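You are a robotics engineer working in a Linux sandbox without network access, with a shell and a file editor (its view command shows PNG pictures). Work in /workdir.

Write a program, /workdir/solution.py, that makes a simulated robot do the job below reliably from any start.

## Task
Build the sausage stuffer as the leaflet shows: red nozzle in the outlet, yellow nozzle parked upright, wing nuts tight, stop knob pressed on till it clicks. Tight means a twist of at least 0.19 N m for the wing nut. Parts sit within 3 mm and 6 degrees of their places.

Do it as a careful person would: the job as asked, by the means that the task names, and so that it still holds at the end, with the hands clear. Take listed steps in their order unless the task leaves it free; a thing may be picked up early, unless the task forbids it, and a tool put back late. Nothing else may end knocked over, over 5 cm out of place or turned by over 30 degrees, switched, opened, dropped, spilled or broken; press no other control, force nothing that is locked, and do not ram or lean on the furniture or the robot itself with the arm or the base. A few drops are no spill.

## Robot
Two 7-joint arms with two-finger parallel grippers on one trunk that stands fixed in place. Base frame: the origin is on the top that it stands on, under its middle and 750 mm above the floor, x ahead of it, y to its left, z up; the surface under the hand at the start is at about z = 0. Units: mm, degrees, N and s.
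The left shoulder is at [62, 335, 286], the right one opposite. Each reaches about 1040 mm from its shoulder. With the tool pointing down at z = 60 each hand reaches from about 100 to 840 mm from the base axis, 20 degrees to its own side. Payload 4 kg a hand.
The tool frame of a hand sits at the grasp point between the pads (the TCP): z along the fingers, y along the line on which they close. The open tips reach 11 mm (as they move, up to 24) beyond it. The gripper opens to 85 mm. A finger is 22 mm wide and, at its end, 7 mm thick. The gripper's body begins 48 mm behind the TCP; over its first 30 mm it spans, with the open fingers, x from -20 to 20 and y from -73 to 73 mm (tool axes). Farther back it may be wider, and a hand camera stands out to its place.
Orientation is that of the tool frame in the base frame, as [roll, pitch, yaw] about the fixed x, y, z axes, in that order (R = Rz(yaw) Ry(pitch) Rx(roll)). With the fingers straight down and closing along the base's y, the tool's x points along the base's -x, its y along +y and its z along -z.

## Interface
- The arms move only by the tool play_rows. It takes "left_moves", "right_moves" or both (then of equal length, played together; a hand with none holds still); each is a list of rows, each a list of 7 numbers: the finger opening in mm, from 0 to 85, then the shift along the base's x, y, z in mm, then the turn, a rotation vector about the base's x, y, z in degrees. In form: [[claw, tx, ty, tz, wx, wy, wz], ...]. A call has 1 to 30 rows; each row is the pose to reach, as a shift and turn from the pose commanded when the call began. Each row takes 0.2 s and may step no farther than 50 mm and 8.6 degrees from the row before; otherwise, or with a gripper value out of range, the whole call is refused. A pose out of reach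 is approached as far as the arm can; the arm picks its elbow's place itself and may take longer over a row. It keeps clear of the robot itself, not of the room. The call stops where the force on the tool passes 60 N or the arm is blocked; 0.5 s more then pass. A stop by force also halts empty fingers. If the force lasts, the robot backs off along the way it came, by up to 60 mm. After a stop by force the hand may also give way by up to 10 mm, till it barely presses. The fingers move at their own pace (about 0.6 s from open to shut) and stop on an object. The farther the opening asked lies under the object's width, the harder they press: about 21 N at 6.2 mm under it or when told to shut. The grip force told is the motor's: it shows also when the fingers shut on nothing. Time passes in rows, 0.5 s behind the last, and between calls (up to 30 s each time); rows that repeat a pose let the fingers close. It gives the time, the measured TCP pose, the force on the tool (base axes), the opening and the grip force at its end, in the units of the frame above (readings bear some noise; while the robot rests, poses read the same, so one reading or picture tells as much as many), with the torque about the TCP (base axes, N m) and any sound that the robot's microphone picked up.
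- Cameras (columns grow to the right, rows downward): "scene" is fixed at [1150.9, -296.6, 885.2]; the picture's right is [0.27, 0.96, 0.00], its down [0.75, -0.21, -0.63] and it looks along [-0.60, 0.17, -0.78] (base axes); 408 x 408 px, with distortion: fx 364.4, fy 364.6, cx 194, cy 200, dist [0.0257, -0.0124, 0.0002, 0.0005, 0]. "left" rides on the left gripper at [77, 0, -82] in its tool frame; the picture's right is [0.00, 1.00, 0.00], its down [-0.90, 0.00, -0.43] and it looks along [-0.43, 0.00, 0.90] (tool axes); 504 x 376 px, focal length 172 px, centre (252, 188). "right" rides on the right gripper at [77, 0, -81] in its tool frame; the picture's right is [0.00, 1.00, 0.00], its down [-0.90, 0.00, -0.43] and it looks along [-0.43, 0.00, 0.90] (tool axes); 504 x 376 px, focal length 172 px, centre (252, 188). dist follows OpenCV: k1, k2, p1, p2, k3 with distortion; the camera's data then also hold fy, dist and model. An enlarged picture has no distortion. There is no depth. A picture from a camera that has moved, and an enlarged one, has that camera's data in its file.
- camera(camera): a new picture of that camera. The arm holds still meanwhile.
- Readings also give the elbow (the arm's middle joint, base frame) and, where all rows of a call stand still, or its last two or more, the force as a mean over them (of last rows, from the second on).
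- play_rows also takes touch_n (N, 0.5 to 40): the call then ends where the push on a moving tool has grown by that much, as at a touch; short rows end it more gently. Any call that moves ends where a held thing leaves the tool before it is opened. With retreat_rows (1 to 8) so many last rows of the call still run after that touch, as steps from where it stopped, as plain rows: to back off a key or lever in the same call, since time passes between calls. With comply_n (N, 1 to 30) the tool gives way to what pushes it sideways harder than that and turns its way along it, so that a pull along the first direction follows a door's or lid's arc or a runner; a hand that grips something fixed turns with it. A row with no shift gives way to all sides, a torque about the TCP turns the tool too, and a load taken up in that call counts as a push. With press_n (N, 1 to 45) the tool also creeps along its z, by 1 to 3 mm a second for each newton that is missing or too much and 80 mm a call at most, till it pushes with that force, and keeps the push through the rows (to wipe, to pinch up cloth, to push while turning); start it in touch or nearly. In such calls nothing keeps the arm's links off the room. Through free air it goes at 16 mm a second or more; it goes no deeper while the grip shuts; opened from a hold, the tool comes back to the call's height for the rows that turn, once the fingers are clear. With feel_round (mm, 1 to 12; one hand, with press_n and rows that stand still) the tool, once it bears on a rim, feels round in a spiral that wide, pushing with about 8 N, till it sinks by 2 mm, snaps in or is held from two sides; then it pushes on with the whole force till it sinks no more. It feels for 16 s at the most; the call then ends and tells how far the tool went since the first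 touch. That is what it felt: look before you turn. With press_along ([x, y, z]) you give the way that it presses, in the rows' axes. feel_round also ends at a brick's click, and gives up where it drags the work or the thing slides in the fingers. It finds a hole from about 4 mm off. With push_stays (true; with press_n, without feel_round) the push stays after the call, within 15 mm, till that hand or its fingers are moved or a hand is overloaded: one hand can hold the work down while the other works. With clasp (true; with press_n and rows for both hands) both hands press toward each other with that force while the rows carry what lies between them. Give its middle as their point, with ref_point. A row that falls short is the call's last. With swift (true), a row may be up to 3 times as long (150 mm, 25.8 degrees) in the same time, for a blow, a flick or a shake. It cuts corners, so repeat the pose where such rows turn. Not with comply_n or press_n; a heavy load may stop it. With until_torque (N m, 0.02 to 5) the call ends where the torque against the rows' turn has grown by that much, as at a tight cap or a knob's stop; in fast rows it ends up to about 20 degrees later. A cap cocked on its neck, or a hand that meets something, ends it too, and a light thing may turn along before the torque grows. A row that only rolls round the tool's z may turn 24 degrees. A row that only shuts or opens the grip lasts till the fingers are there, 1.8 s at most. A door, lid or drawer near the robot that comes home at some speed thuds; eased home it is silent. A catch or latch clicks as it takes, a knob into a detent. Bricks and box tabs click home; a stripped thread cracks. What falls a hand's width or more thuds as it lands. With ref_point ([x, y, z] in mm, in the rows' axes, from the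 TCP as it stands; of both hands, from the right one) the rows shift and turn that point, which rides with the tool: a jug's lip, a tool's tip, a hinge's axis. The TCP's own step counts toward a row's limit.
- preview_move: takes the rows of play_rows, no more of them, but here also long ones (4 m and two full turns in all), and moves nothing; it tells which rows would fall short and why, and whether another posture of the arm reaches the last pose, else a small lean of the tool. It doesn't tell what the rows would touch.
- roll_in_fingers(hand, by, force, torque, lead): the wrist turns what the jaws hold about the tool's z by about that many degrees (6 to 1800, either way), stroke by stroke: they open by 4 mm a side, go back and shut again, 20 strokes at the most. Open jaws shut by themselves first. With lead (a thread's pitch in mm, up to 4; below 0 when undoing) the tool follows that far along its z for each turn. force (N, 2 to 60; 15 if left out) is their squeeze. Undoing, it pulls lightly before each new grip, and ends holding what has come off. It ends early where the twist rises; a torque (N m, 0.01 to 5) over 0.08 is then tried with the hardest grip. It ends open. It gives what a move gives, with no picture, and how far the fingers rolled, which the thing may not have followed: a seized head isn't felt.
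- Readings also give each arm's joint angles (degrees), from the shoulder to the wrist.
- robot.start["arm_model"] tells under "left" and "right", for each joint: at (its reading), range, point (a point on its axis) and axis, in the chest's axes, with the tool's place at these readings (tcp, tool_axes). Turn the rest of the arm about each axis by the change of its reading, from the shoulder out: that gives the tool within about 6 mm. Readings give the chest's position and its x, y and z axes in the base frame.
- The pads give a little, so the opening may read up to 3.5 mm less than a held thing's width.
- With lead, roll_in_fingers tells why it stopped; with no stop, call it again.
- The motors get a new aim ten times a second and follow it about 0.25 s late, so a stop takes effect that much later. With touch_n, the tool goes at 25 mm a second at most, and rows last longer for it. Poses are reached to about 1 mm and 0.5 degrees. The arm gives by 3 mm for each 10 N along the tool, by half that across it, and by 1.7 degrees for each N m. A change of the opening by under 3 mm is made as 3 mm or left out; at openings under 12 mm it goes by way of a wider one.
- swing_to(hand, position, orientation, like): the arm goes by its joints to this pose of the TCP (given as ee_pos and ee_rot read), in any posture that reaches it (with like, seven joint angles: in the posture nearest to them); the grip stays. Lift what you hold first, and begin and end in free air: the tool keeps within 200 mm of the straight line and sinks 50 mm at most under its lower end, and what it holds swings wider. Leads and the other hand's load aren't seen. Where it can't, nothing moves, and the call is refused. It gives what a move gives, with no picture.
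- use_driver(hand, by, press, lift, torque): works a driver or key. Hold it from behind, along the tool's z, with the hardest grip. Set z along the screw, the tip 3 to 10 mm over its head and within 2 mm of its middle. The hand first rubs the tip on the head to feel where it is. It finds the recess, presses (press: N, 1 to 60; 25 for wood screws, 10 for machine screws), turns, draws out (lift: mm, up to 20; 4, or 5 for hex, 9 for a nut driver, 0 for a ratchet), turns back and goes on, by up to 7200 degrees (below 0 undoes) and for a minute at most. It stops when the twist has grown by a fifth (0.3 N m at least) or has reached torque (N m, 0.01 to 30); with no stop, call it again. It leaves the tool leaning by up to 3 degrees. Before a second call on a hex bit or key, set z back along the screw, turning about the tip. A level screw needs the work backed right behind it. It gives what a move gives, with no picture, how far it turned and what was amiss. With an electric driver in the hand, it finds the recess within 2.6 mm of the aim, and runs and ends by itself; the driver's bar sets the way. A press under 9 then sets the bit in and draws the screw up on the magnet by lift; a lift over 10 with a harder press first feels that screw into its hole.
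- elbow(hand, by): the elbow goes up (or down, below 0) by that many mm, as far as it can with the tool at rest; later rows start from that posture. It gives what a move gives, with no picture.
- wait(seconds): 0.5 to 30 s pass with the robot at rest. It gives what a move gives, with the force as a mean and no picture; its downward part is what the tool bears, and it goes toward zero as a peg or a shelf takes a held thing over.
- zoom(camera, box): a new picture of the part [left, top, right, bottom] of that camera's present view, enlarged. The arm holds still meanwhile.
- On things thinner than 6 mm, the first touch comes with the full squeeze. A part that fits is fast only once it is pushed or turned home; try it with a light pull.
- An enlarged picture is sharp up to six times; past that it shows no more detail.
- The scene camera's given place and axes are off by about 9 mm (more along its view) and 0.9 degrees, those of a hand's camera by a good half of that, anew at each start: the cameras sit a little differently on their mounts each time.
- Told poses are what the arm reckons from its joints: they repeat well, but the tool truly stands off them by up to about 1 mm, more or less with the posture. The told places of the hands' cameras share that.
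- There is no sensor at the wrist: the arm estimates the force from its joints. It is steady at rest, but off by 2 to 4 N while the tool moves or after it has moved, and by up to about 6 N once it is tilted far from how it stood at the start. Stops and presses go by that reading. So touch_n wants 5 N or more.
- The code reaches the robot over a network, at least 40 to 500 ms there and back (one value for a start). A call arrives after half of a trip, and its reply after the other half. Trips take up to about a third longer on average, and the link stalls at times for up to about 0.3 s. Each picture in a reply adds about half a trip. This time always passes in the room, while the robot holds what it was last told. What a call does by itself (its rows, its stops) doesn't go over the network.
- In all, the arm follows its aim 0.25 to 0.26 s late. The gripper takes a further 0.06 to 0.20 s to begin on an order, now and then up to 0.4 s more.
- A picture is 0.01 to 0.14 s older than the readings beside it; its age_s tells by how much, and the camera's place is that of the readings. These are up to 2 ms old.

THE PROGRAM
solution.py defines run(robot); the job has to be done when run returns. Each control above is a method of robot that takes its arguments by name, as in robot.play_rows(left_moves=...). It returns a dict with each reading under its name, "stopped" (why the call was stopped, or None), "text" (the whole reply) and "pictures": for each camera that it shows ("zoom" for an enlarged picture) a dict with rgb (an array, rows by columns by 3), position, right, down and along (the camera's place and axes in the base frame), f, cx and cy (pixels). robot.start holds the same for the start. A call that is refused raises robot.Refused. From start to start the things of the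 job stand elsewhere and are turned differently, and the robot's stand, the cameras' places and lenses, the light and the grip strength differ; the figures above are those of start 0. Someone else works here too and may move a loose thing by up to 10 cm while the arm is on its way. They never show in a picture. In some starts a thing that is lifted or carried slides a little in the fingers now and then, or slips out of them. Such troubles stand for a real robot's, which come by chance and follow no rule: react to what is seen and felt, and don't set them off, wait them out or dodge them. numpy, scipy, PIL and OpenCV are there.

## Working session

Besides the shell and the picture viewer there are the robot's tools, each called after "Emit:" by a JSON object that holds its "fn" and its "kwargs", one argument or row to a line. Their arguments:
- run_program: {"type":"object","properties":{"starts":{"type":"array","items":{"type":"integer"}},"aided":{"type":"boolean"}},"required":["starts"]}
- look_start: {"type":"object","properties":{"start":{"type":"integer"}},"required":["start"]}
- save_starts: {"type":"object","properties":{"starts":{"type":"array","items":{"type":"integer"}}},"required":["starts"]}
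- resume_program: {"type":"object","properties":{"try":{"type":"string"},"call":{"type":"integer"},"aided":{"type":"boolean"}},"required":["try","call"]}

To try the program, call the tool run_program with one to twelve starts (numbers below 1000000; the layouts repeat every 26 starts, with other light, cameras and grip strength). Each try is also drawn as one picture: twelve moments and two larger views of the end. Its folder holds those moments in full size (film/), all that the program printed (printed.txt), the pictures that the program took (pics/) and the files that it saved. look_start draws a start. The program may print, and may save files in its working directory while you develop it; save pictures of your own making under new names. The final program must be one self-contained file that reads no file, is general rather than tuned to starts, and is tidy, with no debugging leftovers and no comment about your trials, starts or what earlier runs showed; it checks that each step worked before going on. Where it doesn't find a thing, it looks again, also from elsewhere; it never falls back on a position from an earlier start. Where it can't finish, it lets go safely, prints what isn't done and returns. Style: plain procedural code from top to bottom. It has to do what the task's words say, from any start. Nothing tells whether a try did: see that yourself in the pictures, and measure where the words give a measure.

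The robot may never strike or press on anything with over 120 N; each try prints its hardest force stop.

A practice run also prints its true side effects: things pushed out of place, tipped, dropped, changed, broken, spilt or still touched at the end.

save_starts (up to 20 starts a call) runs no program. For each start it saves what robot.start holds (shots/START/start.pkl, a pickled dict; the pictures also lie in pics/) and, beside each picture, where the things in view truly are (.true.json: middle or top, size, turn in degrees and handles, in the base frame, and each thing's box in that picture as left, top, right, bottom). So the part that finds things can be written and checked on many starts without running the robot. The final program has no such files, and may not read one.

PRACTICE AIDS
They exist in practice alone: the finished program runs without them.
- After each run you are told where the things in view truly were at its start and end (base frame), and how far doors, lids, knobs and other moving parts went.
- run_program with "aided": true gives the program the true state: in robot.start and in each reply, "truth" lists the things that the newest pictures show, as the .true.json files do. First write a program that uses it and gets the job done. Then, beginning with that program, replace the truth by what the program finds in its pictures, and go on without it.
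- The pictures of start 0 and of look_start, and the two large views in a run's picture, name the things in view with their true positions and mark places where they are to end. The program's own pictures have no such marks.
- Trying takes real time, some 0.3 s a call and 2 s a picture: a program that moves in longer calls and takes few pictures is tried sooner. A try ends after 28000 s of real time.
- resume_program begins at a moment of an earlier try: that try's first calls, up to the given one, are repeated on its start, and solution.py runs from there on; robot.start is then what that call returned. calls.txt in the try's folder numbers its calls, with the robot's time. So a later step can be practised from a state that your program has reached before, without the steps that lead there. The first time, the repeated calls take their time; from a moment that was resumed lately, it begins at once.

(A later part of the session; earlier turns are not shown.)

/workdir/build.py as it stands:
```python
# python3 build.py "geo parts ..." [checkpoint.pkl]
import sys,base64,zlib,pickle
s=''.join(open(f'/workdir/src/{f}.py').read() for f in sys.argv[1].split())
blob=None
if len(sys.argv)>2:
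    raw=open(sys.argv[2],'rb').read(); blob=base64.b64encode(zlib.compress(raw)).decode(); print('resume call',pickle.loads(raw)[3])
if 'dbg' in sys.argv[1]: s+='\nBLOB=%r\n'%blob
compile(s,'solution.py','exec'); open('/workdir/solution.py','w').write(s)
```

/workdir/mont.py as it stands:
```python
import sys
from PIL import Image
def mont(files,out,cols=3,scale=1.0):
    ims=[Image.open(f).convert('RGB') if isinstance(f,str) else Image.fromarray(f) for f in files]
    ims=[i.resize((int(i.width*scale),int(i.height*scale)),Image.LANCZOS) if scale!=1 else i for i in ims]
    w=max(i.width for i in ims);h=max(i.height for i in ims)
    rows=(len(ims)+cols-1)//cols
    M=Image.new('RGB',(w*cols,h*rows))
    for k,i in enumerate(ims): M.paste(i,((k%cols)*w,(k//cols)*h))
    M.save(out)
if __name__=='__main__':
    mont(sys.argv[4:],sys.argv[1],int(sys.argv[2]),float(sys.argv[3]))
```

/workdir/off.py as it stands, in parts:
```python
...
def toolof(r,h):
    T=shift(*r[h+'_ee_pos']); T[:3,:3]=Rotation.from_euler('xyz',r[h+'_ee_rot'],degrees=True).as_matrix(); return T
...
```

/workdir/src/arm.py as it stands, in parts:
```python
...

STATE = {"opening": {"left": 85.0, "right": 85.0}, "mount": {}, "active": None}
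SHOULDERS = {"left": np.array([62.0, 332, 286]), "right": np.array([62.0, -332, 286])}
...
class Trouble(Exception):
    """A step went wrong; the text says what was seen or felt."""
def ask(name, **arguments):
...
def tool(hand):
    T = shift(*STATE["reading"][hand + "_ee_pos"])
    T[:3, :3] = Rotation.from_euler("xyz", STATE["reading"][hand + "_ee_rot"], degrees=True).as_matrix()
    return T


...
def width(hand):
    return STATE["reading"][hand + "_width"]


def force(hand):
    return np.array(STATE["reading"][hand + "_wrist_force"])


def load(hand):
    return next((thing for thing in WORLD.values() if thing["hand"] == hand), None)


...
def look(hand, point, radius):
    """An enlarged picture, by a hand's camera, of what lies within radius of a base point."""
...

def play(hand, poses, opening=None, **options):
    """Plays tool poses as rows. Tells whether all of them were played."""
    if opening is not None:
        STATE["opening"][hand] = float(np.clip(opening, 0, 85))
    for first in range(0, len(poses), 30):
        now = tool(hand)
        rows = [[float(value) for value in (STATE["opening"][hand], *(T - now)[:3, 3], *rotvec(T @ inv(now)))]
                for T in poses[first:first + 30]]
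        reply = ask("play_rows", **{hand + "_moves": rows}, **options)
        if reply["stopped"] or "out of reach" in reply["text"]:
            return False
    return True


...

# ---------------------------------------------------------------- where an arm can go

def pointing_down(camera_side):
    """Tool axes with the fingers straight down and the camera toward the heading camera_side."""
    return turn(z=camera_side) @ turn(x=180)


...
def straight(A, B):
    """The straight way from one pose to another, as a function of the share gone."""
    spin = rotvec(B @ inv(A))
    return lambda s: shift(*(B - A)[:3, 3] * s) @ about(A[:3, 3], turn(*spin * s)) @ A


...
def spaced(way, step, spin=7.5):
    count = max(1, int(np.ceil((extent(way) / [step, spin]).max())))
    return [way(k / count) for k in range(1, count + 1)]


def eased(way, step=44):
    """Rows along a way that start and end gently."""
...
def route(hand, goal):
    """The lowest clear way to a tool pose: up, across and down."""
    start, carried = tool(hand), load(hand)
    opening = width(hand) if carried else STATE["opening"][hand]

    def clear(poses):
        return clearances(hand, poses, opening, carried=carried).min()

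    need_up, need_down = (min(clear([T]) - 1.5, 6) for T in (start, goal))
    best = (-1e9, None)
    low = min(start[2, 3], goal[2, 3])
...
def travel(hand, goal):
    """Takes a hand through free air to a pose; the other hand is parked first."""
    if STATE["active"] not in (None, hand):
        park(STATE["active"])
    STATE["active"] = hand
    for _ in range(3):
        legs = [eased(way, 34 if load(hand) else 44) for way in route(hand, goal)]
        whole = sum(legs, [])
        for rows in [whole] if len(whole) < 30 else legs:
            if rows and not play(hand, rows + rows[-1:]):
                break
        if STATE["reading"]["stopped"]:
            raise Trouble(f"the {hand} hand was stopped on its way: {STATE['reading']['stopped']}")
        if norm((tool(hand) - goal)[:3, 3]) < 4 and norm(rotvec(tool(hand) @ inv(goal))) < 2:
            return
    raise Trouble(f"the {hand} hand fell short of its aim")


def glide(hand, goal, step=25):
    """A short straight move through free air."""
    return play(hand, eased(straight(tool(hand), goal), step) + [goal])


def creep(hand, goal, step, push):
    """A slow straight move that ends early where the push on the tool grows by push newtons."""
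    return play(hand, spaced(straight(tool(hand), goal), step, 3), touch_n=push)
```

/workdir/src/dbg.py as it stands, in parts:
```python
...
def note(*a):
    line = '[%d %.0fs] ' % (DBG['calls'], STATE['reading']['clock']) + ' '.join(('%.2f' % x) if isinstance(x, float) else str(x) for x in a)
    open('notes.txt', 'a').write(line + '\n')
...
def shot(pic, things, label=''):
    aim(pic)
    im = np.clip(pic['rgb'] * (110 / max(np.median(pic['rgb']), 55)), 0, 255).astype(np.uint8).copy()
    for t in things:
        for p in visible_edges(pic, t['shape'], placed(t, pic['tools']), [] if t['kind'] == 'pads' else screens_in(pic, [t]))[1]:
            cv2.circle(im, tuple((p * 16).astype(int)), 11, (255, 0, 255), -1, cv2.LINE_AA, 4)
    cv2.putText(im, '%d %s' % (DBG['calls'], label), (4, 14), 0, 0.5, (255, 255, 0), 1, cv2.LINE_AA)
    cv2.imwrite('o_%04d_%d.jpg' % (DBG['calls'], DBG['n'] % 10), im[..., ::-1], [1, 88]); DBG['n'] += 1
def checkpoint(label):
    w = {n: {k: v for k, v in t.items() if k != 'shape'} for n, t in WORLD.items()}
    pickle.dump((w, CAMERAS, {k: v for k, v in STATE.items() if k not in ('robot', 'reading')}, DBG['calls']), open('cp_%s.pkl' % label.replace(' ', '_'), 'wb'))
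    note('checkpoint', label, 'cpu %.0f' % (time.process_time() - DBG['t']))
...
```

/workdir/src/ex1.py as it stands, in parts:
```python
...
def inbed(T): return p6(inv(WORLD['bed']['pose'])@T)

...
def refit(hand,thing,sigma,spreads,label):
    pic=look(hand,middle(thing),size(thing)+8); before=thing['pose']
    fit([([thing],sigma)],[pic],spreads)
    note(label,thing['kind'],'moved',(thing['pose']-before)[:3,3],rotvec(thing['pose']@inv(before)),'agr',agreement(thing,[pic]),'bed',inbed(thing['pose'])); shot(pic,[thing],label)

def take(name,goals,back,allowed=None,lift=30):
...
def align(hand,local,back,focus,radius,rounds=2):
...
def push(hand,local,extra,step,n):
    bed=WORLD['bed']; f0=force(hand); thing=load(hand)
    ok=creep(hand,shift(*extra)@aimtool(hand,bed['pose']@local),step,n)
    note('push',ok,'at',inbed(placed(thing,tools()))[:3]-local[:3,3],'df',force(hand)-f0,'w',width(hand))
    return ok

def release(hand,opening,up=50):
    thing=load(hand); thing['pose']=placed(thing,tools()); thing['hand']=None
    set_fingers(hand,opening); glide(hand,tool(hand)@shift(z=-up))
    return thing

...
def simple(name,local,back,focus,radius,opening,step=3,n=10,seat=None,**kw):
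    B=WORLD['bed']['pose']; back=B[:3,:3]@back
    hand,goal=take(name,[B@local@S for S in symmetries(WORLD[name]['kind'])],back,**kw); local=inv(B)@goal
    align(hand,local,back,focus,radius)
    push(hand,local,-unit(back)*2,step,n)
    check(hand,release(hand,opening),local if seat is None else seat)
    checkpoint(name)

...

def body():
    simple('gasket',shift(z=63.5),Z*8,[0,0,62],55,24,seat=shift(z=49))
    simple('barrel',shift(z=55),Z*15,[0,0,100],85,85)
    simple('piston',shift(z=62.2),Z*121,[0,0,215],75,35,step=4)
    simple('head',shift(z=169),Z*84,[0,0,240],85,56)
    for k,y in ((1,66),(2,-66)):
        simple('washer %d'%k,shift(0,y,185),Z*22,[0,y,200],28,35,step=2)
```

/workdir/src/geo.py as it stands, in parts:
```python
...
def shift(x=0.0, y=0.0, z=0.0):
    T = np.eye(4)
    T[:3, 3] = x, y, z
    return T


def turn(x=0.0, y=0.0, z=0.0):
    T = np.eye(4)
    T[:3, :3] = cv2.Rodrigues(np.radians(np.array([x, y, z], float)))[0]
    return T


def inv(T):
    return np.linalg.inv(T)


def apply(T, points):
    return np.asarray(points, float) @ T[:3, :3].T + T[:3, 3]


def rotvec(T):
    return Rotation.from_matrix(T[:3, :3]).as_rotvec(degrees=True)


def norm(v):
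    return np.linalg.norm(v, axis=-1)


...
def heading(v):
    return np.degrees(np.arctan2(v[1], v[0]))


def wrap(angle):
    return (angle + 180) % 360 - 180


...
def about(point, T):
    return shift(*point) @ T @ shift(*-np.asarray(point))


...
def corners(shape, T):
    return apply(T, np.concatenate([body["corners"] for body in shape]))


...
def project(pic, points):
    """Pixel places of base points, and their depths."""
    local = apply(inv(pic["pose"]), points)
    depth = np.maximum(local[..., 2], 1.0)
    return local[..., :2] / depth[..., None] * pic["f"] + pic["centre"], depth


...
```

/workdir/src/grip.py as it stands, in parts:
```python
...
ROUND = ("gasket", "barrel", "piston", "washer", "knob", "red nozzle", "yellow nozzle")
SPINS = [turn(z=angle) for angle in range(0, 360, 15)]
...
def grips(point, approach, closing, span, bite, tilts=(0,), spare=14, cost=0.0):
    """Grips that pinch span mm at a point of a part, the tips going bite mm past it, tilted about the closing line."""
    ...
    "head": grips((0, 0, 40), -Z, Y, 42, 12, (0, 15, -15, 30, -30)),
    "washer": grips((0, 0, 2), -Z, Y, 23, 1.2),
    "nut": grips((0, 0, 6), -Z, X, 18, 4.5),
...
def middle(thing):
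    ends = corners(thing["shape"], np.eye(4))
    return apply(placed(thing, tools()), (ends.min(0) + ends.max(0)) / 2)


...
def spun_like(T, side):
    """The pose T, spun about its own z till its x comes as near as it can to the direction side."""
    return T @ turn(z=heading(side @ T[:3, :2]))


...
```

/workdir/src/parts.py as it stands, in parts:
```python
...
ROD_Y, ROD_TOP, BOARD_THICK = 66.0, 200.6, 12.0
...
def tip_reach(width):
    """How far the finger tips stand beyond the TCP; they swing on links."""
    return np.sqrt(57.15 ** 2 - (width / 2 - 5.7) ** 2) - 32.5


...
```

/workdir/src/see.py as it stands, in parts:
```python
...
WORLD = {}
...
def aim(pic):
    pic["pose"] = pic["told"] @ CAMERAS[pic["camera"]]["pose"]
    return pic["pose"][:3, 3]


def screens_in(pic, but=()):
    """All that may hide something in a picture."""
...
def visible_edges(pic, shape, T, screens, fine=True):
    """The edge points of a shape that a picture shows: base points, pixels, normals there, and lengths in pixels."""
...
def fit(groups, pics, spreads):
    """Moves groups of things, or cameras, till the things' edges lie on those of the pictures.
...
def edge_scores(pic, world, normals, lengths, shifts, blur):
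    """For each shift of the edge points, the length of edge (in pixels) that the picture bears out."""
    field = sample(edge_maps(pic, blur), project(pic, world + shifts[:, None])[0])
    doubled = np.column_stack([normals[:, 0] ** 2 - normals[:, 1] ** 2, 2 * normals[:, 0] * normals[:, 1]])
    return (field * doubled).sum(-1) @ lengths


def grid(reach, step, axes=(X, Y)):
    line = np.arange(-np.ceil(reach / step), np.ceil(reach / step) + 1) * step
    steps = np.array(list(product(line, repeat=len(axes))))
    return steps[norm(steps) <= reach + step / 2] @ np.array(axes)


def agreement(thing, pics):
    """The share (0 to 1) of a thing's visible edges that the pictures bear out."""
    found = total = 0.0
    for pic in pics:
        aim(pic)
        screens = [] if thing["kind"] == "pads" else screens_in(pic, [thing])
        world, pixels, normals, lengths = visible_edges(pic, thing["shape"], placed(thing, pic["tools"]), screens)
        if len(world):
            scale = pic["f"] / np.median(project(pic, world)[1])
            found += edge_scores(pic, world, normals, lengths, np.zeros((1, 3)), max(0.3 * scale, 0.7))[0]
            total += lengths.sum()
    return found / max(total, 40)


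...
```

```bash
cd /workdir && cat > t2.py <<'EOF'
from off import *
log=pickle.load(open('runs/010_start20/log.pkl','rb')); C=None
for i,(n,kw,r) in enumerate(log):
    if n=='swing_to': C=toolof(r,'right')
    if n=='play_rows' and 'right_moves' in kw and C is not None:
        row=np.array(kw['right_moves'][-1]); C=shift(*row[1:4])@about(C[:3,3],turn(*row[4:]))@C; M=toolof(r,'right')
        if i<75: print(i+1,len(kw['right_moves']),'row',row[1:4].round(1),'res',(M-C)[:3,3],rotvec(M@inv(C)),'F',r['right_wrist_force'])
EOF
python3 t2.py | cut -c1-150; cd runs/010_start20; python3 ../../mont.py /tmp/a.png 4 0.8 o_0021* o_0031* o_0041* o_0049* o_0067* o_0078* o_0086* o_0091* o_0096* o_0104* o_0124* o_0129*
```

```text
11 8 row [ 48.9 184.8 -57.4] res [ 0.1  -0.48  0.14] [0.1  0.02 0.3 ] F [-3.6, -0.4, 0.5]
15 13 row [ 8.1 -7.6 -0.1] res [0.18 0.15 0.37] [-0.02 -0.1  -0.1 ] F [-2.9, -0.2, -1.0]
17 24 row [ 269.4 -251.  -247.8] res [-0.03  0.03  0.09] [ 0.28  0.14 -0.  ] F [-2.8, 1.5, -1.1]
19 5 row [  0.3   0.1 -34.2] res [-0.77 -0.71  0.17] [-0.02  0.12  0.1 ] F [-1.7, 1.6, 0.2]
20 4 row [  0.8   0.7 -15.1] res [-0.25 -0.23  0.06] [ 0.17 -0.11  0.2 ] F [-2.2, 0.8, 0.4]
22 2 row [-0.4 -0.3  0.4] res [ 0.16  0.   -0.2 ] [-0.01  0.02  0.3 ] F [-2.0, 1.4, 0.0]
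23 2 row [0. 0. 0.] res [ 0.06  0.   -0.4 ] [-0.01  0.16  0.3 ] F [-2.1, 0.4, 0.1]
24 6 row [ 0.  0. 30.] res [-0.14 -0.2   0.4 ] [-0.01  0.02  0.3 ] F [-1.9, 0.2, -2.2]
25 2 row [0. 0. 0.] res [-0.34 -0.2   0.  ] [-0.01  0.16  0.3 ] F [-1.9, 0.3, -2.2]
26 9 row [-10.   -0.2 175. ] res [-0.24 -0.55  0.4 ] [-0.01  0.16  0.3 ] F [-2.9, 0.9, -2.3]
27 16 row [-228.2  232.1   -0.4] res [-0.38 -0.02  0.1 ] [ 0.12 -0.05  0.08] F [-0.6, 1.4, 0.1]
28 8 row [   0.1   -0.5 -141.2] res [-0.42 -0.4   0.05] [-0.09  0.12  0.25] F [-1.3, 1.3, 1.5]
30 2 row [-0.8  0.9 -0.1] res [-0.12  0.23  0.53] [-0.01 -0.15  0.25] F [-1.7, 0.2, -1.8]
32 2 row [-0.2 -0.6 -0.2] res [-0.2  -0.39  0.65] [ 0.02 -0.28  0.25] F [-1.3, 0.1, -1.4]
33 4 row [  0.1   0.6 -10.1] res [ 0.32 -0.21  1.17] [0.26 0.08 0.25] F [-3.3, 0.2, 2.3]
34 2 row [0. 0. 0.] res [ 0.62 -0.31  0.87] [0.26 0.08 0.25] F [-2.5, -0.1, 3.4]
35 6 row [-0.1  0.4 50. ] res [-0.55 -0.38  0.17] [0.26 0.08 0.25] F [-3.1, 1.3, -4.0]
37 11 row [ 168.4 -136.4   21.4] res [ 0.05 -0.88  0.06] [-0.02  0.08  0.05] F [-1.0, 2.4, 0.3]
39 5 row [ -0.7  -0.4 -36.8] res [-0.5  -0.35 -0.47] [ 0.23  0.12 -0.08] F [-2.4, 0.7, 0.6]
40 4 row [  0.6  -0.4 -14.5] res [-0.43 -0.05 -0.1 ] [-0.1   0.27  0.28] F [-2.5, 2.1, -0.1]
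42 2 row [-0.5 -0.4 -0.1] res [-0.25 -0.53  0.03] [-0.07  0.38  0.17] F [-3.1, 1.8, -0.3]
43 2 row [0. 0. 0.] res [ 0.05 -0.13  0.13] [-0.13  0.16  0.17] F [-3.5, 1.8, -0.7]
44 7 row [ 0.  0. 30.] res [-0.55 -0.53  0.03] [0.   0.31 0.17] F [-2.9, 1.0, -4.9]
45 2 row [0. 0. 0.] res [-0.65 -0.63 -0.37] [0.   0.31 0.17] F [-2.9, 0.9, -4.9]
46 19 row [-195.1  164.3   43.5] res [-0.25 -0.16  0.1 ] [0.11 0.07 0.14] F [-2.7, 1.4, -0.3]
48 2 row [-1.7 -0.3 -4.1] res [ 0.02 -0.79  0.21] [0.22 0.21 0.14] F [-0.6, 1.5, -0.8]
50 2 row [-0.   0.7 -0. ] res [-0.15 -0.29 -0.18] [ 0.11 -0.15  0.14] F [-1.2, 1.1, -2.3]
51 6 row [  0.2  -0.5 -16.6] res [-0.37  0.08  3.02] [ 0.22 -0.15  0.14] F [-0.2, 1.4, 3.4]
52 2 row [0. 0. 0.] res [-0.57 -0.22  3.12] [ 0.19 -0.05  0.14] F [0.5, 0.1, 0.4]
53 6 row [-0.4  0.1 50. ] res [-0.19 -0.5   0.22] [ 0.19 -0.05  0.14] F [-2.5, 1.7, -1.0]
55 15 row [ 202.2 -307.    21.9] res [ 0.11 -0.6  -0.13] [ 0.22 -0.36  0.14] F [-1.3, 1.6, 0.3]
57 5 row [  0.1  -0.3 -34.5] res [-0.25 -0.43 -0.19] [0.08 0.05 0.14] F [-2.0, 1.5, -1.8]
58 4 row [  0.4  -0.2 -14.9] res [-0.22 -0.54 -0.05] [-0.23 -0.02  0.14] F [-0.2, 2.5, 0.7]
60 2 row [0.1 0.3 0.1] res [-0.56 -0.2   0.27] [-0.07 -0.19  0.14] F [-0.1, 1.9, -0.3]
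61 2 row [0. 0. 0.] res [-0.56 -0.4   0.17] [-0.07 -0.19  0.14] F [-0.3, 1.9, -0.6]
62 6 row [ 0.  0. 30.] res [-0.66 -0.2   0.37] [-0.07 -0.19  0.14] F [-1.3, 0.2, -5.3]
63 2 row [0. 0. 0.] res [-0.66 -0.2   0.27] [-0.07 -0.19  0.14] F [-1.3, 0.2, -5.4]
64 24 row [-201.2  307.3  154.4] res [-0.   -0.81  0.44] [ 0.09 -0.   -0.01] F [-2.4, 2.7, -3.1]
66 2 row [-0.3 -0.5 -1.9] res [-0.62 -0.65  0.67] [-0.02 -0.37 -0.01] F [-2.8, 0.5, -2.9]
68 2 row [ 0.6 -0.1 -0.1] res [-0.03 -0.73 -0.42] [-0.17 -0.25 -0.01] F [-1.8, 1.5, -3.3]
69 30 row [  -0.5    0.2 -118. ] res [-0.23 -0.41  0.56] [ 0.04 -0.2  -0.01] F [-0.9, 1.2, -2.5]
70 1 row [ 0.2 -0.3 -4.9] res [-0.23  0.42  3.66] [ 0.18 -0.22 -0.01] F [-2.7, 1.6, 4.2]
71 2 row [0. 0. 0.] res [-0.23  0.32  3.76] [ 0.25 -0.15 -0.01] F [-1.4, 1.1, -0.3]
72 6 row [ 0.2 -0.7 50. ] res [-0.07 -0.14  0.47] [ 0.25 -0.15 -0.01] F [-2.5, 0.6, -2.7]
74 13 row [-312.4  209.  -191.4] res [-0.13 -0.15  0.21] [-0.   -0.03  0.19] F [-1.4, 0.7, 1.7]
```

View /tmp/a.png

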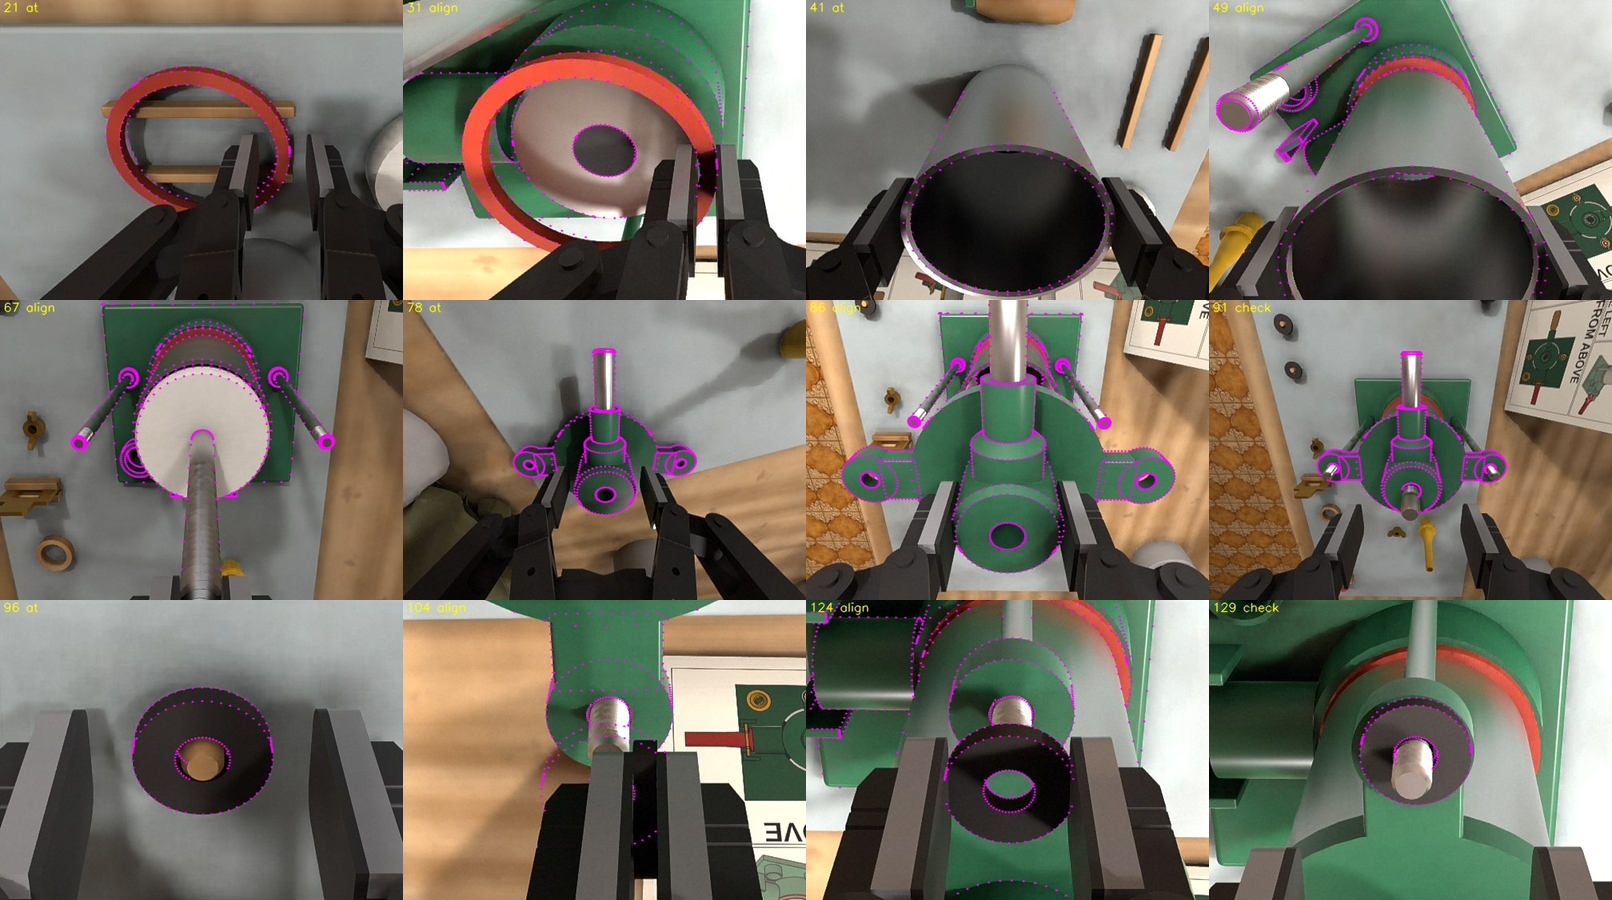

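```bash
cd /workdir && python3 - <<'EOF'
s=open('src/arm.py').read()
a=s.index('def play('); b=s.index('# ---------------------------------------------------------------- where an arm can go')
s=s[:a]+'''def aimed(hand):
    """The pose that the hand is told to hold, from which rows are counted."""
    return STATE["aimed"].setdefault(hand, tool(hand))


def play(hand, poses, opening=None, **options):
    """Plays tool poses as rows. Tells whether all of them were played."""
    if opening is not None:
        STATE["opening"][hand] = float(np.clip(opening, 0, 85))
    for first in range(0, len(poses), 30):
        chunk, now = poses[first:first + 30], aimed(hand)
        rows = [[float(value) for value in (STATE["opening"][hand], *(T - now)[:3, 3], *rotvec(T @ inv(now)))] for T in chunk]
        reply = ask("play_rows", **{hand + "_moves": rows}, **options)
        whole = not reply["stopped"] and "out of reach" not in reply["text"]
        STATE["aimed"][hand] = chunk[-1] if whole and "press_n" not in options else tool(hand)
        if not whole:
            return False
    return True


def trust_reading(hand):
    """In free air the hand is where it is told to be, but for a scatter that is averaged out."""
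    far = norm((tool(hand) - aimed(hand))[:3, 3]) > 1.4
    STATE["aimed"][hand] = straight(aimed(hand), tool(hand))(0.8 if far else 0.3)


def set_fingers(hand, opening):
    play(hand, [aimed(hand)] * 2, opening)


'''+s[b:]
s=s.replace('"mount": {}, "active": None}','"aimed": {}, "mount": {}, "active": None}')
s=s.replace("start, carried = tool(hand), load(hand)","start, carried = aimed(hand), load(hand)")
s=s.replace('''        if STATE["reading"]["stopped"]:
            raise Trouble(f"the {hand} hand was stopped on its way: {STATE['reading']['stopped']}")
''','''        if STATE["reading"]["stopped"]:
            raise Trouble(f"the {hand} hand was stopped on its way: {STATE['reading']['stopped']}")
        trust_reading(hand)
''')
s=s.replace('''    return play(hand, eased(straight(tool(hand), goal), step) + [goal])''','''    if play(hand, eased(straight(aimed(hand), goal), step) + [goal]):
        trust_reading(hand)''')
s=s.replace("spaced(straight(tool(hand), goal), step, 3)","spaced(straight(aimed(hand), goal), step, 3)")
open('src/arm.py','w').write(s)
s=open('src/grip.py').read()
s=s.replace('''grips((0, 0, 2), -Z, Y, 23, 1.2)''','''grips((0, 0, 2), -Z, Y, 23, 4.5)''')
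open('src/grip.py','w').write(s)
s=open('src/ex1.py').read()
a=s.index('def body():')
s=s[:a]+'''def st(hand,label):
    r=STATE['reading']; note(label,'tcp',inbed(tool(hand))[:3],'F',force(hand),'T',r[hand+'_torque'],'w',width(hand),'J7',r[hand+'_joint angles'][6])
def roll(hand,angle,step=22,**kw):
    n=int(np.ceil(abs(angle)/step)); A=aimed(hand)
    return play(hand,[A@turn(z=angle*k/n) for k in range(1,n+1)],**kw)
def nut(name,y,press):
    B=WORLD['bed']['pose']; local=shift(0,y,ROD_TOP)
    hand,goal=take(name,[B@local@S for S in SPINS],Z*6); th=load(hand)
    az=heading(apply(B,[0,y,0])-SHOULDERS[hand])
    T=shift(*apply(B,[0,y,0]))@pointing_down(az+90); goal=spun_like(B@local,(T@th['pose'])[:3,0]); local=inv(B)@goal
    align(hand,local,Z*5,[0,y,205],28); st(hand,'over')
    push(hand,local,-Z*8,1,5); st(hand,'touch'); shot(look(hand,middle(th),28),[th],'touch')
    for k in range(26):
        ok=roll(hand,180,press_n=press,until_torque=0.3); st(hand,'stroke %d'%k)
        if not ok: break
        set_fingers(hand,44); A=aimed(hand); glide(hand,A@shift(z=-6))
        if k%6==0: shot(look(hand,middle(th),28),[],'open %d'%k)
        roll(hand,-180); glide(hand,aimed(hand)@shift(z=6)); set_fingers(hand,0); st(hand,'  regrip')
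    shot(look(hand,middle(th),28),[],'end')
    release(hand,44); th['mounted']=True; checkpoint(name)
def body():
    STATE['aimed']={}
    for k,y in ((1,66),(2,-66)):
        simple('washer %d'%k,shift(0,y,190),Z*17,[0,y,200],28,35,step=2,seat=shift(0,y,185))
    nut('nut 1',66,4)
'''
open('src/ex1.py','w').write(s)
EOF
python3 build.py "geo parts see arm grip dbg ex1" runs/010_start20/cp_head.pkl
```

```text
resume call 91
```

Emit:
{"fn": "resume_program", "kwargs": {
  "try": "010_start20",
  "call": 91
}}

```text
start 20: the program ran to its end; ended at 299 s after 71 calls; force stops 0; side effects: none; picture: runs/011_start20/film.png
truly, at the start (base frame, mm): barrel gasket middle [755.0, -295.0, 23.0], turned 135.0 degrees; stuffer barrel middle [656.0, -227.0, 72.0], turned 168.0 degrees; stuffer piston middle [661.0, -371.0, 104.0], turned 135.0 degrees; gear head middle [166.0, 153.0, 38.0], turned -153.0 degrees; thick washer middle [668.0, -32.0, 22.0], turned 135.0 degrees; thick washer middle [629.0, 7.0, 22.0], turned 135.0 degrees; stuffer crank middle [732.0, -137.0, 25.0], turned 135.0 degrees; wide nozzle middle [338.0, 278.0, 34.0], turned 169.0 degrees; thin nozzle middle [292.0, 64.0, 70.0], turned 17.0 degrees; nozzle fork middle [503.0, 133.0, 47.0], turned 135.0 degrees; wing nut middle [539.0, 83.0, 23.0], turned 36.0 degrees; wing nut middle [318.0, 122.0, 23.0], turned 131.0 degrees; stop knob middle [506.0, -247.0, 26.0], turned -13.0 degrees; sausage stuffer leaflet middle [438.0, -396.0, 133.0], turned 133.0 degrees; stuffer bed middle [445.0, -49.0, 113.0], turned 135.0 degrees; stuffer board middle [484.0, -25.0, 16.0], turned 135.0 degrees
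truly, at the end (base frame, mm): barrel gasket middle [460.0, -64.0, 65.0], turned -135.0 degrees; stuffer barrel middle [459.0, -63.0, 128.0], turned 135.0 degrees; stuffer piston middle [459.0, -63.0, 167.0], turned 120.0 degrees; gear head middle [474.0, -78.0, 208.0], turned 135.0 degrees; thick washer middle [414.0, -110.0, 200.0], turned -135.0 degrees; thick washer middle [506.0, -17.0, 200.0], turned -157.0 degrees; stuffer crank middle [732.0, -137.0, 25.0], turned 135.0 degrees; wide nozzle middle [338.0, 278.0, 34.0], turned 169.0 degrees; thin nozzle middle [292.0, 64.0, 70.0], turned 17.0 degrees; nozzle fork middle [503.0, 133.0, 47.0], turned 135.0 degrees; wing nut middle [413.0, -110.0, 218.0], turned 1.0 degrees; wing nut middle [318.0, 122.0, 23.0], turned 131.0 degrees; stop knob middle [506.0, -247.0, 26.0], turned -13.0 degrees; stuffer bed middle [445.0, -49.0, 113.0], turned 135.0 degrees; stuffer board middle [484.0, -25.0, 16.0], turned 135.0 degrees; sausage stuffer leaflet middle [438.0, -396.0, 133.0], turned 133.0 degrees
0.39, 0.1] w 17.90 J7 37.00
[159 295s] play_rows stopped in row 2 (right hand): the torque grew by the amount asked; the commanded pose is now the measured one
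[159 295s] stroke 2 tcp [  0.2   65.65 218.65] F [-2.3  0.5 -1.2] T [-0.15, -0.42, 0.22] w 17.90 J7 11.00
[162 298s] checkpoint nut 1 cpu 6
```

```bash
cd /workdir && cat runs/011_start20/notes.txt | cut -c1-220 | tail -32; cd runs/011_start20;  python3 ../../mont.py /tmp/a.png 3 0.8 $(ls o_* | tail -6)
```

```text
[113 209s] hover washer moved [0.84 0.23 0.52] [ 0.08  0.07 -0.  ] agr 0.76 bed [ -69.33 -169.84    7.57    0.04   -0.19   30.09]
[116 213s] at washer moved [0.27 0.16 0.17] [-0.1  -0.16 -0.  ] agr 0.70 bed [ -69.41 -170.14    7.74    0.04    0.     30.09]
[117 215s] off [ 0.03  0.4   0.04 -0.11 -0.1   0.1 ]
[118 216s] width 22.10 30.90 [-1.3  1.1  1.7]
[120 219s] lifted 22.10 [-2.2  2.5 -1.9]
[122 225s] align washer inhand [-0.18  0.12 -0.35] [-1.57 -0.83 -0.01] bed [ 0.38  0.46  0.58  0.12 -0.09  0.04] agr 0.67 0.63
[123 227s] off [ 0.46  0.03 -0.7  -0.18  0.09 -0.12]
[124 227s] align washer inhand [-0.1   0.39  0.45] [-0.11 -0.07 -0.  ] bed [-0.27 -0.14 -0.03  0.01  0.01 -0.03] agr 0.67 0.61
[125 228s] off [ 0.34 -0.16 -0.29  0.02 -0.07 -0.  ]
[126 231s] push True at [-0.35  0.03 -2.2 ] df [0.2 0.2 2. ] w 21.10
[129 234s] check washer moved [-0.53 -0.04  0.76] [-0.18 -0.18 -0.  ] agr 0.74 bed [  0.34 -65.6  185.76   0.2    0.2   89.69]
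[129 234s] checkpoint washer 2 cpu 4
[131 240s] hover nut moved [ 1.48 -0.53  0.42] [-0.06 -0.06 -0.1 ] agr 0.71 bed [  46.89 -160.     -0.13   -0.1     0.04  -99.02]
[134 244s] at nut moved [-0.07  0.2  -0.06] [ 0.01 -0.05  0.02] agr 0.77 bed [  47.08 -160.1    -0.19   -0.15    0.03  -99.01]
[135 246s] off [ 0.41  0.47  0.02 -0.05 -0.2   0.02]
[136 247s] width 17.90 30.80 [-1.1  2.4 -1.7]
[138 250s] lifted 17.90 [-1.6  1.9 -4. ]
[140 256s] align nut inhand [-0.03  0.02  0.16] [-0.11 -0.14  0.04] bed [-0.14  0.08 -0.33 -0.03  0.03 -0.03] agr 0.76 0.70
[141 258s] off [ 0.44 -0.16 -0.19 -0.06 -0.31  0.1 ]
[142 258s] align nut inhand [ 0.09 -0.05  0.28] [-0.01  0.06 -0.08] bed [-0.09  0.02 -0.05 -0.01  0.03 -0.01] agr 0.75 0.71
[143 260s] off [-0.39  0.49  0.23 -0.06 -0.23  0.  ]
[143 260s] over tcp [ -0.3   65.01 231.65] F [-2.   0.   0.9] T [-0.06, -0.29, 0.15] w 17.90 J7 78.10
[144 263s] play_rows stopped in row 13 (right hand): the force on the tool changed by as much as was asked; the commanded pose now lies on the row's line, as far along as the tool got
[144 263s] push False at [-0.23  0.43 -3.22] df [ 0.9  1.4 -0.6] w 17.90
[144 263s] touch tcp [  0.06  65.79 223.65] F [-1.1  1.4  0.3] T [-0.15, -0.25, 0.17] w 17.90 J7 77.70
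[146 269s] stroke 0 tcp [  0.13  65.43 223.05] F [-3.7  0.6  7. ] T [-0.27, -0.42, 0.12] w 17.90 J7 -88.80
[152 278s]   regrip tcp [  0.13  66.   220.85] F [-2.5  1.4  0.7] T [-0.36, -0.21, 0.25] w 17.90 J7 40.70
[153 283s] stroke 1 tcp [  0.34  65.65 220.25] F [-1.1  0.9  4.3] T [-0.07, -0.01, 0.01] w 17.90 J7 -105.80
[158 292s]   regrip tcp [  0.42  65.86 218.75] F [-1.8  2.8  0.8] T [-0.33, -0.39, 0.1] w 17.90 J7 37.00
[159 295s] play_rows stopped in row 2 (right hand): the torque grew by the amount asked; the commanded pose is now the measured one
[159 295s] stroke 2 tcp [  0.2   65.65 218.65] F [-2.3  0.5 -1.2] T [-0.15, -0.42, 0.22] w 17.90 J7 11.00
[162 298s] checkpoint nut 1 cpu 6
```

View /tmp/a.png

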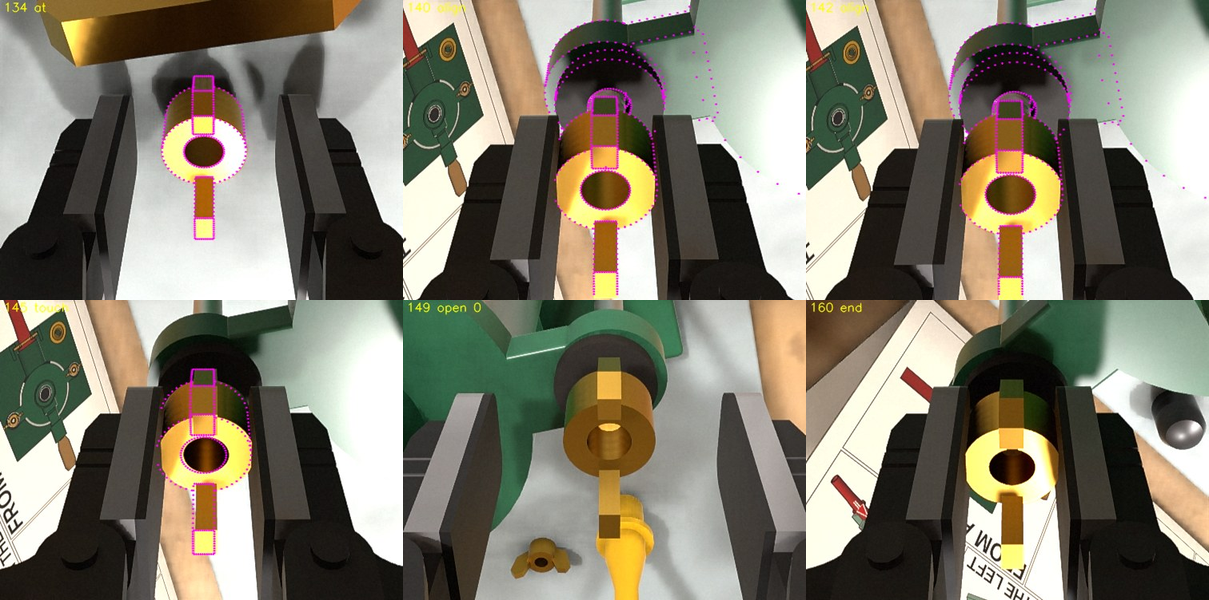

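```bash
cd /workdir && cat > t2.py <<'EOF'
from off import *
log=pickle.load(open(sys.argv[1]+'/log.pkl','rb'))
for i,(n,kw,r) in enumerate(log):
    if n!='zoom' and i>=int(sys.argv[2]):
        m=kw.get('right_moves',[[0]*7])
        print(i,n[:4],len(m),np.round(m[-1],0),'z',r['right_ee_pos'][2],'yaw',r['right_ee_rot'][2],'Fz',r['right_wrist_force'][2],'Tz',r['right_torque'][2],np.round(r['right_joint angles']),r['right_elbow'][2])
print(log[int(sys.argv[3])][2]['text'])
EOF
python3 t2.py runs/011_start20 38 54
```

```text
38 play 20 [  32.   31.  102. -184.   -1.   -2.   81.] z 88.3 yaw 125.9 Fz 1.6 Tz 0.22 [ 30.  58. -26.  58.  24.  69.  72.] 510.9
40 play 5 [ 32.   1.  -0. -35.  -0.  -0.  -0.] z 53.6 yaw 125.9 Fz 0.0 Tz 0.25 [ 30.  61. -26.  60.  24.  65.  72.] 494.9
41 play 4 [ 32.  -0.   0. -15.  -0.  -0.   0.] z 38.8 yaw 125.9 Fz -1.9 Tz 0.2 [ 30.  62. -25.  60.  25.  63.  71.] 487.9
43 play 2 [32. -0.  0. -0.  0. -0.  0.] z 38.9 yaw 125.9 Fz -1.8 Tz 0.21 [ 30.  62. -25.  60.  25.  63.  71.] 489.0
44 play 2 [ 0.  0.  0.  0. -0.  0. -0.] z 38.7 yaw 125.9 Fz -1.7 Tz 0.17 [ 30.  62. -25.  60.  25.  63.  71.] 488.1
45 play 6 [ 0.  0.  0. 30. -0. -0. -0.] z 69.4 yaw 125.9 Fz -4.0 Tz -0.06 [ 30.  59. -26.  59.  24.  66.  72.] 502.9
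46 play 2 [ 0.  0. -0.  0. -0.  0.  0.] z 69.0 yaw 125.9 Fz -4.0 Tz -0.06 [ 30.  59. -26.  59.  24.  66.  72.] 502.1
47 play 25 [   0. -127. -193.  175.    0.    0.   -4.] z 244.3 yaw 122.5 Fz 0.8 Tz 0.14 [  8.  22. -33.  96.  13.  66.  78.] 679.0
49 play 2 [ 0.  0. -0. -0.  0.  0.  0.] z 244.6 yaw 122.4 Fz 0.8 Tz 0.14 [  8.  22. -33.  96.  13.  66.  78.] 679.0
51 play 2 [ 0.  0. -0.  0.  0.  0. -0.] z 244.4 yaw 122.4 Fz 0.9 Tz 0.15 [  8.  22. -33.  96.  13.  66.  78.] 677.9
52 play 13 [  0.  -0.   0. -13.   0.   0.   0.] z 236.4 yaw 122.4 Fz 0.3 Tz 0.17 [  8.  22. -32.  97.  13.  65.  78.] 677.2
54 play 9 [   0.    0.    0.    0.    0.   -1. -180.] z 235.8 yaw -58.0 Fz 7.0 Tz 0.12 [ 36.  19.   5.  98.  -1.  64. -89.] 683.9
55 play 2 [44.  0.  0.  0. -0.  0. -0.] z 235.8 yaw -58.1 Fz 2.2 Tz 0.1 [ 36.  19.   5.  97.  -1.  64. -89.] 683.9
56 play 2 [44. -0.  0.  6. -0.  0. -0.] z 239.8 yaw -57.6 Fz -2.9 Tz 0.11 [ 36.  18.   5.  97.  -1.  65. -88.] 685.0
58 play 9 [ 44.   0.   0.   0.  -1.   3. 180.] z 239.6 yaw 122.8 Fz -0.9 Tz -0.03 [-14.  51. -92.  95.  51.  88.  41.] 554.9
59 play 2 [44.  0. -0. -6. -0. -0. -0.] z 233.4 yaw 122.5 Fz 1.0 Tz 0.24 [-14.  51. -91.  96.  52.  88.  41.] 553.9
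60 play 2 [0. 0. 0. 0. 0. 0. 0.] z 233.6 yaw 122.5 Fz 0.7 Tz 0.25 [-14.  51. -91.  96.  52.  88.  41.] 553.9
61 play 9 [   0.    0.    0.    0.    0.   -3. -180.] z 233.0 yaw -57.5 Fz 4.3 Tz 0.01 [   4.   24.  -39.   97.   17.   66. -106.] 672.0
62 play 2 [44.  0.  0.  0.  0.  0.  0.] z 231.6 yaw -57.5 Fz 1.8 Tz 0.02 [   4.   24.  -39.   97.   17.   65. -106.] 671.9
63 play 2 [44. -0.  0.  6.  0.  0.  0.] z 237.6 yaw -57.5 Fz -0.8 Tz 0.01 [   4.   23.  -39.   96.   16.   66. -106.] 673.1
64 play 9 [ 44.   0.   0.   0.  -0.   2. 180.] z 237.4 yaw 122.5 Fz -1.7 Tz 0.03 [-13.  55. -96.  96.  55.  92.  38.] 530.8
65 play 2 [44.  0. -0. -6.  0. -0.  0.] z 231.3 yaw 122.3 Fz 0.7 Tz 0.1 [-13.  56. -96.  96.  55.  92.  37.] 530.0
66 play 2 [ 0.  0.  0.  0. -0.  0.  0.] z 231.5 yaw 122.3 Fz 0.8 Tz 0.1 [-13.  56. -96.  96.  55.  92.  37.] 530.0
67 play 9 [   0.    0.    0.    0.    1.   -2. -180.] z 231.4 yaw 90.7 Fz -1.2 Tz 0.22 [-14.  49. -88.  96.  49.  85.  11.] 566.1
69 play 2 [44.  0.  0.  0. -0. -0. -0.] z 231.4 yaw 90.8 Fz -1.6 Tz 0.23 [-14.  49. -88.  96.  49.  85.  11.] 566.1
70 play 6 [44. -0.  0. 50. -0. -0.  0.] z 281.7 yaw 90.8 Fz -4.3 Tz 0.02 [-14.  46. -91.  90.  46.  91.  14.] 582.9
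clock: 268.6
left_ee_pos: [320.2, 450.1, 410.3]
left_ee_rot: [-179.7, 0.2, 20.3]
left_wrist_force: [1.9, -1.2, -1.2]
left_torque: [0.15, 0.29, -0.22]
left_width: 85.1
left_gripper_force: 0.1
left_joint angles: [14.5, -5.7, 34.8, 92.0, 3.6, 92.8, 0.0]
left_elbow: [24.7, 345.9, 705.0]
right_ee_pos: [413.8, -109.9, 235.8]
right_ee_rot: [179.7, -0.8, -58.0]
right_wrist_force: [-3.7, 0.6, 7.0]
right_torque: [-0.27, -0.42, 0.12]
right_width: 17.9
right_gripper_force: 30.7
right_joint angles: [36.3, 18.8, 5.3, 97.5, -1.0, 64.1, -88.8]
right_elbow: [173.2, -254.0, 683.9]
right joints allow a turn about the tool's z of: [150.0, -330.0]
chest position: [0.0, -0.0, 286.0]
chest axes: [[1.0, 0.0, 0.0001], [0.0, 1.0, 0.0], [-0.0001, 0.0, 1.0]]
```

```bash
cd /workdir && python3 - <<'EOF'
s=open('src/see.py').read()
a=s.index('def agreement(')
s=s[:a]+'''def scan(thing, pics, poses, shifts, step):
    """The best of some poses, each tried with all the shifts, by the edges that the pictures bear out."""
    best = (-np.inf, thing["pose"])
    screens = [screens_in(pic, [thing]) for pic in pics]
    for T in poses:
        scores = np.zeros(len(shifts))
        for pic, in_front in zip(pics, screens):
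            aim(pic)
            frame = pic["tools"][thing["hand"]] if thing["hand"] else np.eye(4)
            world, _, normals, lengths = visible_edges(pic, thing["shape"], frame @ T, in_front, False)
            if len(world):
                scale = pic["f"] / np.median(project(pic, world)[1])
                scores += edge_scores(pic, world, normals, lengths, shifts @ frame[:3, :3].T, 0.6 * step * scale)
                scores -= 0.1 * lengths.sum()
        if scores.max() > best[0]:
            best = scores.max(), shift(*shifts[np.argmax(scores)]) @ T
    return best


def narrow_down(thing, pics, reach, axes, pivot=None, axis=Z, swing=0):
    """Scans ever more finely for a thing, up to reach mm along the axes and swing degrees about an axis."""
    radius = norm(np.ptp(corners(thing["shape"], np.eye(4)), axis=0)) / 3
    pivot = apply(inv(thing["pose"]), thing["pose"][:3, 3] if pivot is None else pivot)
    while True:
        step = max(reach / (6 if len(axes) < 3 else 4), 0.35)
        count = int(min(np.ceil(swing / np.degrees(1.3 * step / radius)), 9))
        centre = apply(thing["pose"], pivot)
        poses = [about(centre, turn(*axis * angle)) @ thing["pose"] for angle in np.linspace(-swing, swing, 2 * count + 1)]
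        thing["pose"] = scan(thing, pics, poses, grid(reach, step, axes), step)[1]
        if step < 0.55:
            return
        reach, swing = 1.8 * step, 1.3 * swing / max(count, 1)


'''+s[a:]
open('src/see.py','w').write(s)
s=open('src/ex1.py').read()
s=s.replace('''    fit([([thing],sigma)],[pic],spreads)
''','''    narrow_down(thing,[pic],spreads[0]*2,(X,Y),middle(thing),Z,0 if thing['kind'] in ROUND else 4)
    fit([([thing],sigma)],[pic],(.5,.3,.2))
''')
a=s.index('def body():')
s=s[:a]+'''def seenut(hand,th,label):
    pic=look(hand,middle(th),27)
    narrow_down(th,[pic],3,(Z,),None,Z,45); fit([([th],[.5,.5,1,.3,.3,3])],[pic],(.4,.25,.15))
    note(label,'nut',inbed(th['pose']),'agr',agreement(th,[pic]),'rel',heading((inv(tool(hand))@th['pose'])[:3,1])); return pic
def playw(hand,rows,**kw):
    now=aimed(hand)
    rr=[[float(v) for v in (w,*(T-now)[:3,3],*rotvec(T@inv(now)))] for T,w in rows]
    r=ask('play_rows',**{hand+'_moves':rr},**kw); STATE['aimed'][hand]=rows[-1][0] if not r['stopped'] else tool(hand); STATE['opening'][hand]=rows[-1][1]
def regrip(hand,th):
    p=th['pose'][:3,3]; az=heading(p-SHOULDERS[hand]); rel=(heading(th['pose'][:3,1])-az+20)%180-20
    G=shift(*p+Z*(4+tip_reach(18)))@pointing_down(az+rel); A=aimed(hand); up=shift(z=max(G[2,3]+14-A[2,3],0))@A
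    d=wrap(heading(up[:3,0])-az)-rel; n=int(np.ceil(abs(d)/22))
    playw(hand,[(A,44),(up,44)]+[(up@turn(z=d*k/n),44) for k in range(1,n+1)]+[(shift(z=14)@G,44),(shift(z=5)@G,44),(G,44),(G,44),(G,0)])
    return rel+90
def body():
    hand='right'; th=WORLD['nut 1']; th['pose']=shift(413.3,-110,207.7)@turn(z=1)
    seenut(hand,th,'first')
    for k in range(14):
        ang=regrip(hand,th); y0=tool(hand); st(hand,'  regrip')
        if inbed(th['pose'])[2]<190.6: break
        ok=roll(hand,ang,until_torque=0.5); st(hand,'stroke %d'%k)
        th['pose']=shift(z=-ang/360*1.5)@th['pose']@turn(z=heading((tool(hand)@inv(y0))[:3,0]))
        if k%2==0 or not ok: seenut(hand,th,'s')
    checkpoint('near')
    for k in range(6):
        for j in range(int(ang/15)):
            y0=tool(hand); roll(hand,15,8,until_torque=2.5); st(hand,'step')
            th['pose']=th['pose']@turn(z=heading((tool(hand)@inv(y0))[:3,0]))
            if j%2 or abs(STATE['reading']['right_torque'][2])>.35: pic=seenut(hand,th,'   ')
            if STATE['reading']['stopped'] or 'crack' in STATE['reading']['text']: shot(pic,[th]); set_fingers(hand,44); st(hand,'open'); return
        ang=regrip(hand,th); st(hand,'  regrip')
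'''
open('src/ex1.py','w').write(s)
EOF
python3 build.py "geo parts see arm grip dbg ex1" runs/011_start20/cp_nut_1.pkl; tail -2 runs/011_start20/calls.txt
```

```text
resume call 162
161 296.5 s play_rows
162 298.5 s play_rows
```

Emit:
{"fn": "resume_program", "kwargs": {
  "try": "011_start20",
  "call": 162
}}

```text
start 20: the program ran to its end; ended at 500 s after 123 calls; force stops 0; side effects: ww stuffer nut1 is still touched; picture: runs/012_start20/film.png
truly, at the start (base frame, mm): barrel gasket middle [755.0, -295.0, 23.0], turned 135.0 degrees; stuffer barrel middle [656.0, -227.0, 72.0], turned 168.0 degrees; stuffer piston middle [661.0, -371.0, 104.0], turned 135.0 degrees; gear head middle [166.0, 153.0, 38.0], turned -153.0 degrees; thick washer middle [668.0, -32.0, 22.0], turned 135.0 degrees; thick washer middle [629.0, 7.0, 22.0], turned 135.0 degrees; stuffer crank middle [732.0, -137.0, 25.0], turned 135.0 degrees; wide nozzle middle [338.0, 278.0, 34.0], turned 169.0 degrees; thin nozzle middle [292.0, 64.0, 70.0], turned 17.0 degrees; nozzle fork middle [503.0, 133.0, 47.0], turned 135.0 degrees; wing nut middle [539.0, 83.0, 23.0], turned 36.0 degrees; wing nut middle [318.0, 122.0, 23.0], turned 131.0 degrees; stop knob middle [506.0, -247.0, 26.0], turned -13.0 degrees; sausage stuffer leaflet middle [438.0, -396.0, 133.0], turned 133.0 degrees; stuffer bed middle [445.0, -49.0, 113.0], turned 135.0 degrees; stuffer board middle [484.0, -25.0, 16.0], turned 135.0 degrees
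truly, at the end (base frame, mm): barrel gasket middle [458.0, -68.0, 65.0], turned -138.0 degrees; stuffer barrel middle [458.0, -67.0, 128.0], turned 131.0 degrees; stuffer piston middle [457.0, -68.0, 168.0], turned 101.0 degrees; gear head middle [469.0, -84.0, 211.0], turned 131.0 degrees; thick washer middle [406.0, -113.0, 198.0], turned -148.0 degrees; thick washer middle [506.0, -25.0, 208.0], turned -176.0 degrees; stuffer crank middle [732.0, -137.0, 25.0], turned 135.0 degrees; wide nozzle middle [338.0, 278.0, 34.0], turned -137.0 degrees; thin nozzle middle [292.0, 64.0, 70.0], turned 17.0 degrees; nozzle fork middle [502.0, 135.0, 47.0], turned 135.0 degrees; wing nut middle [407.0, -112.0, 211.0], turned -68.0 degrees; wing nut middle [318.0, 122.0, 23.0], turned 131.0 degrees; stop knob middle [506.0, -247.0, 26.0], turned -13.0 degrees; stuffer bed middle [443.0, -52.0, 113.0], turned 131.0 degrees; stuffer board middle [484.0, -24.0, 16.0], turned 135.0 degrees; sausage stuffer leaflet middle [438.0, -396.0, 133.0], turned 133.0 degrees
38.94
[283 495s] step tcp [ -5.67  66.7  217.24] F [ 9.  -7.7 -1.1] T [-0.56, -0.33, 0.64] w 25.90 J7 -123.20
[284 495s]     nut [  2.    68.31 190.06  -1.43   0.   148.59] agr 0.14 rel -59.69
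[285 500s]   regrip tcp [  1.33  68.48 218.05] F [-1.4  0.1  0.8] T [-0.22, -0.37, 0.19] w 17.60 J7 -73.70
```

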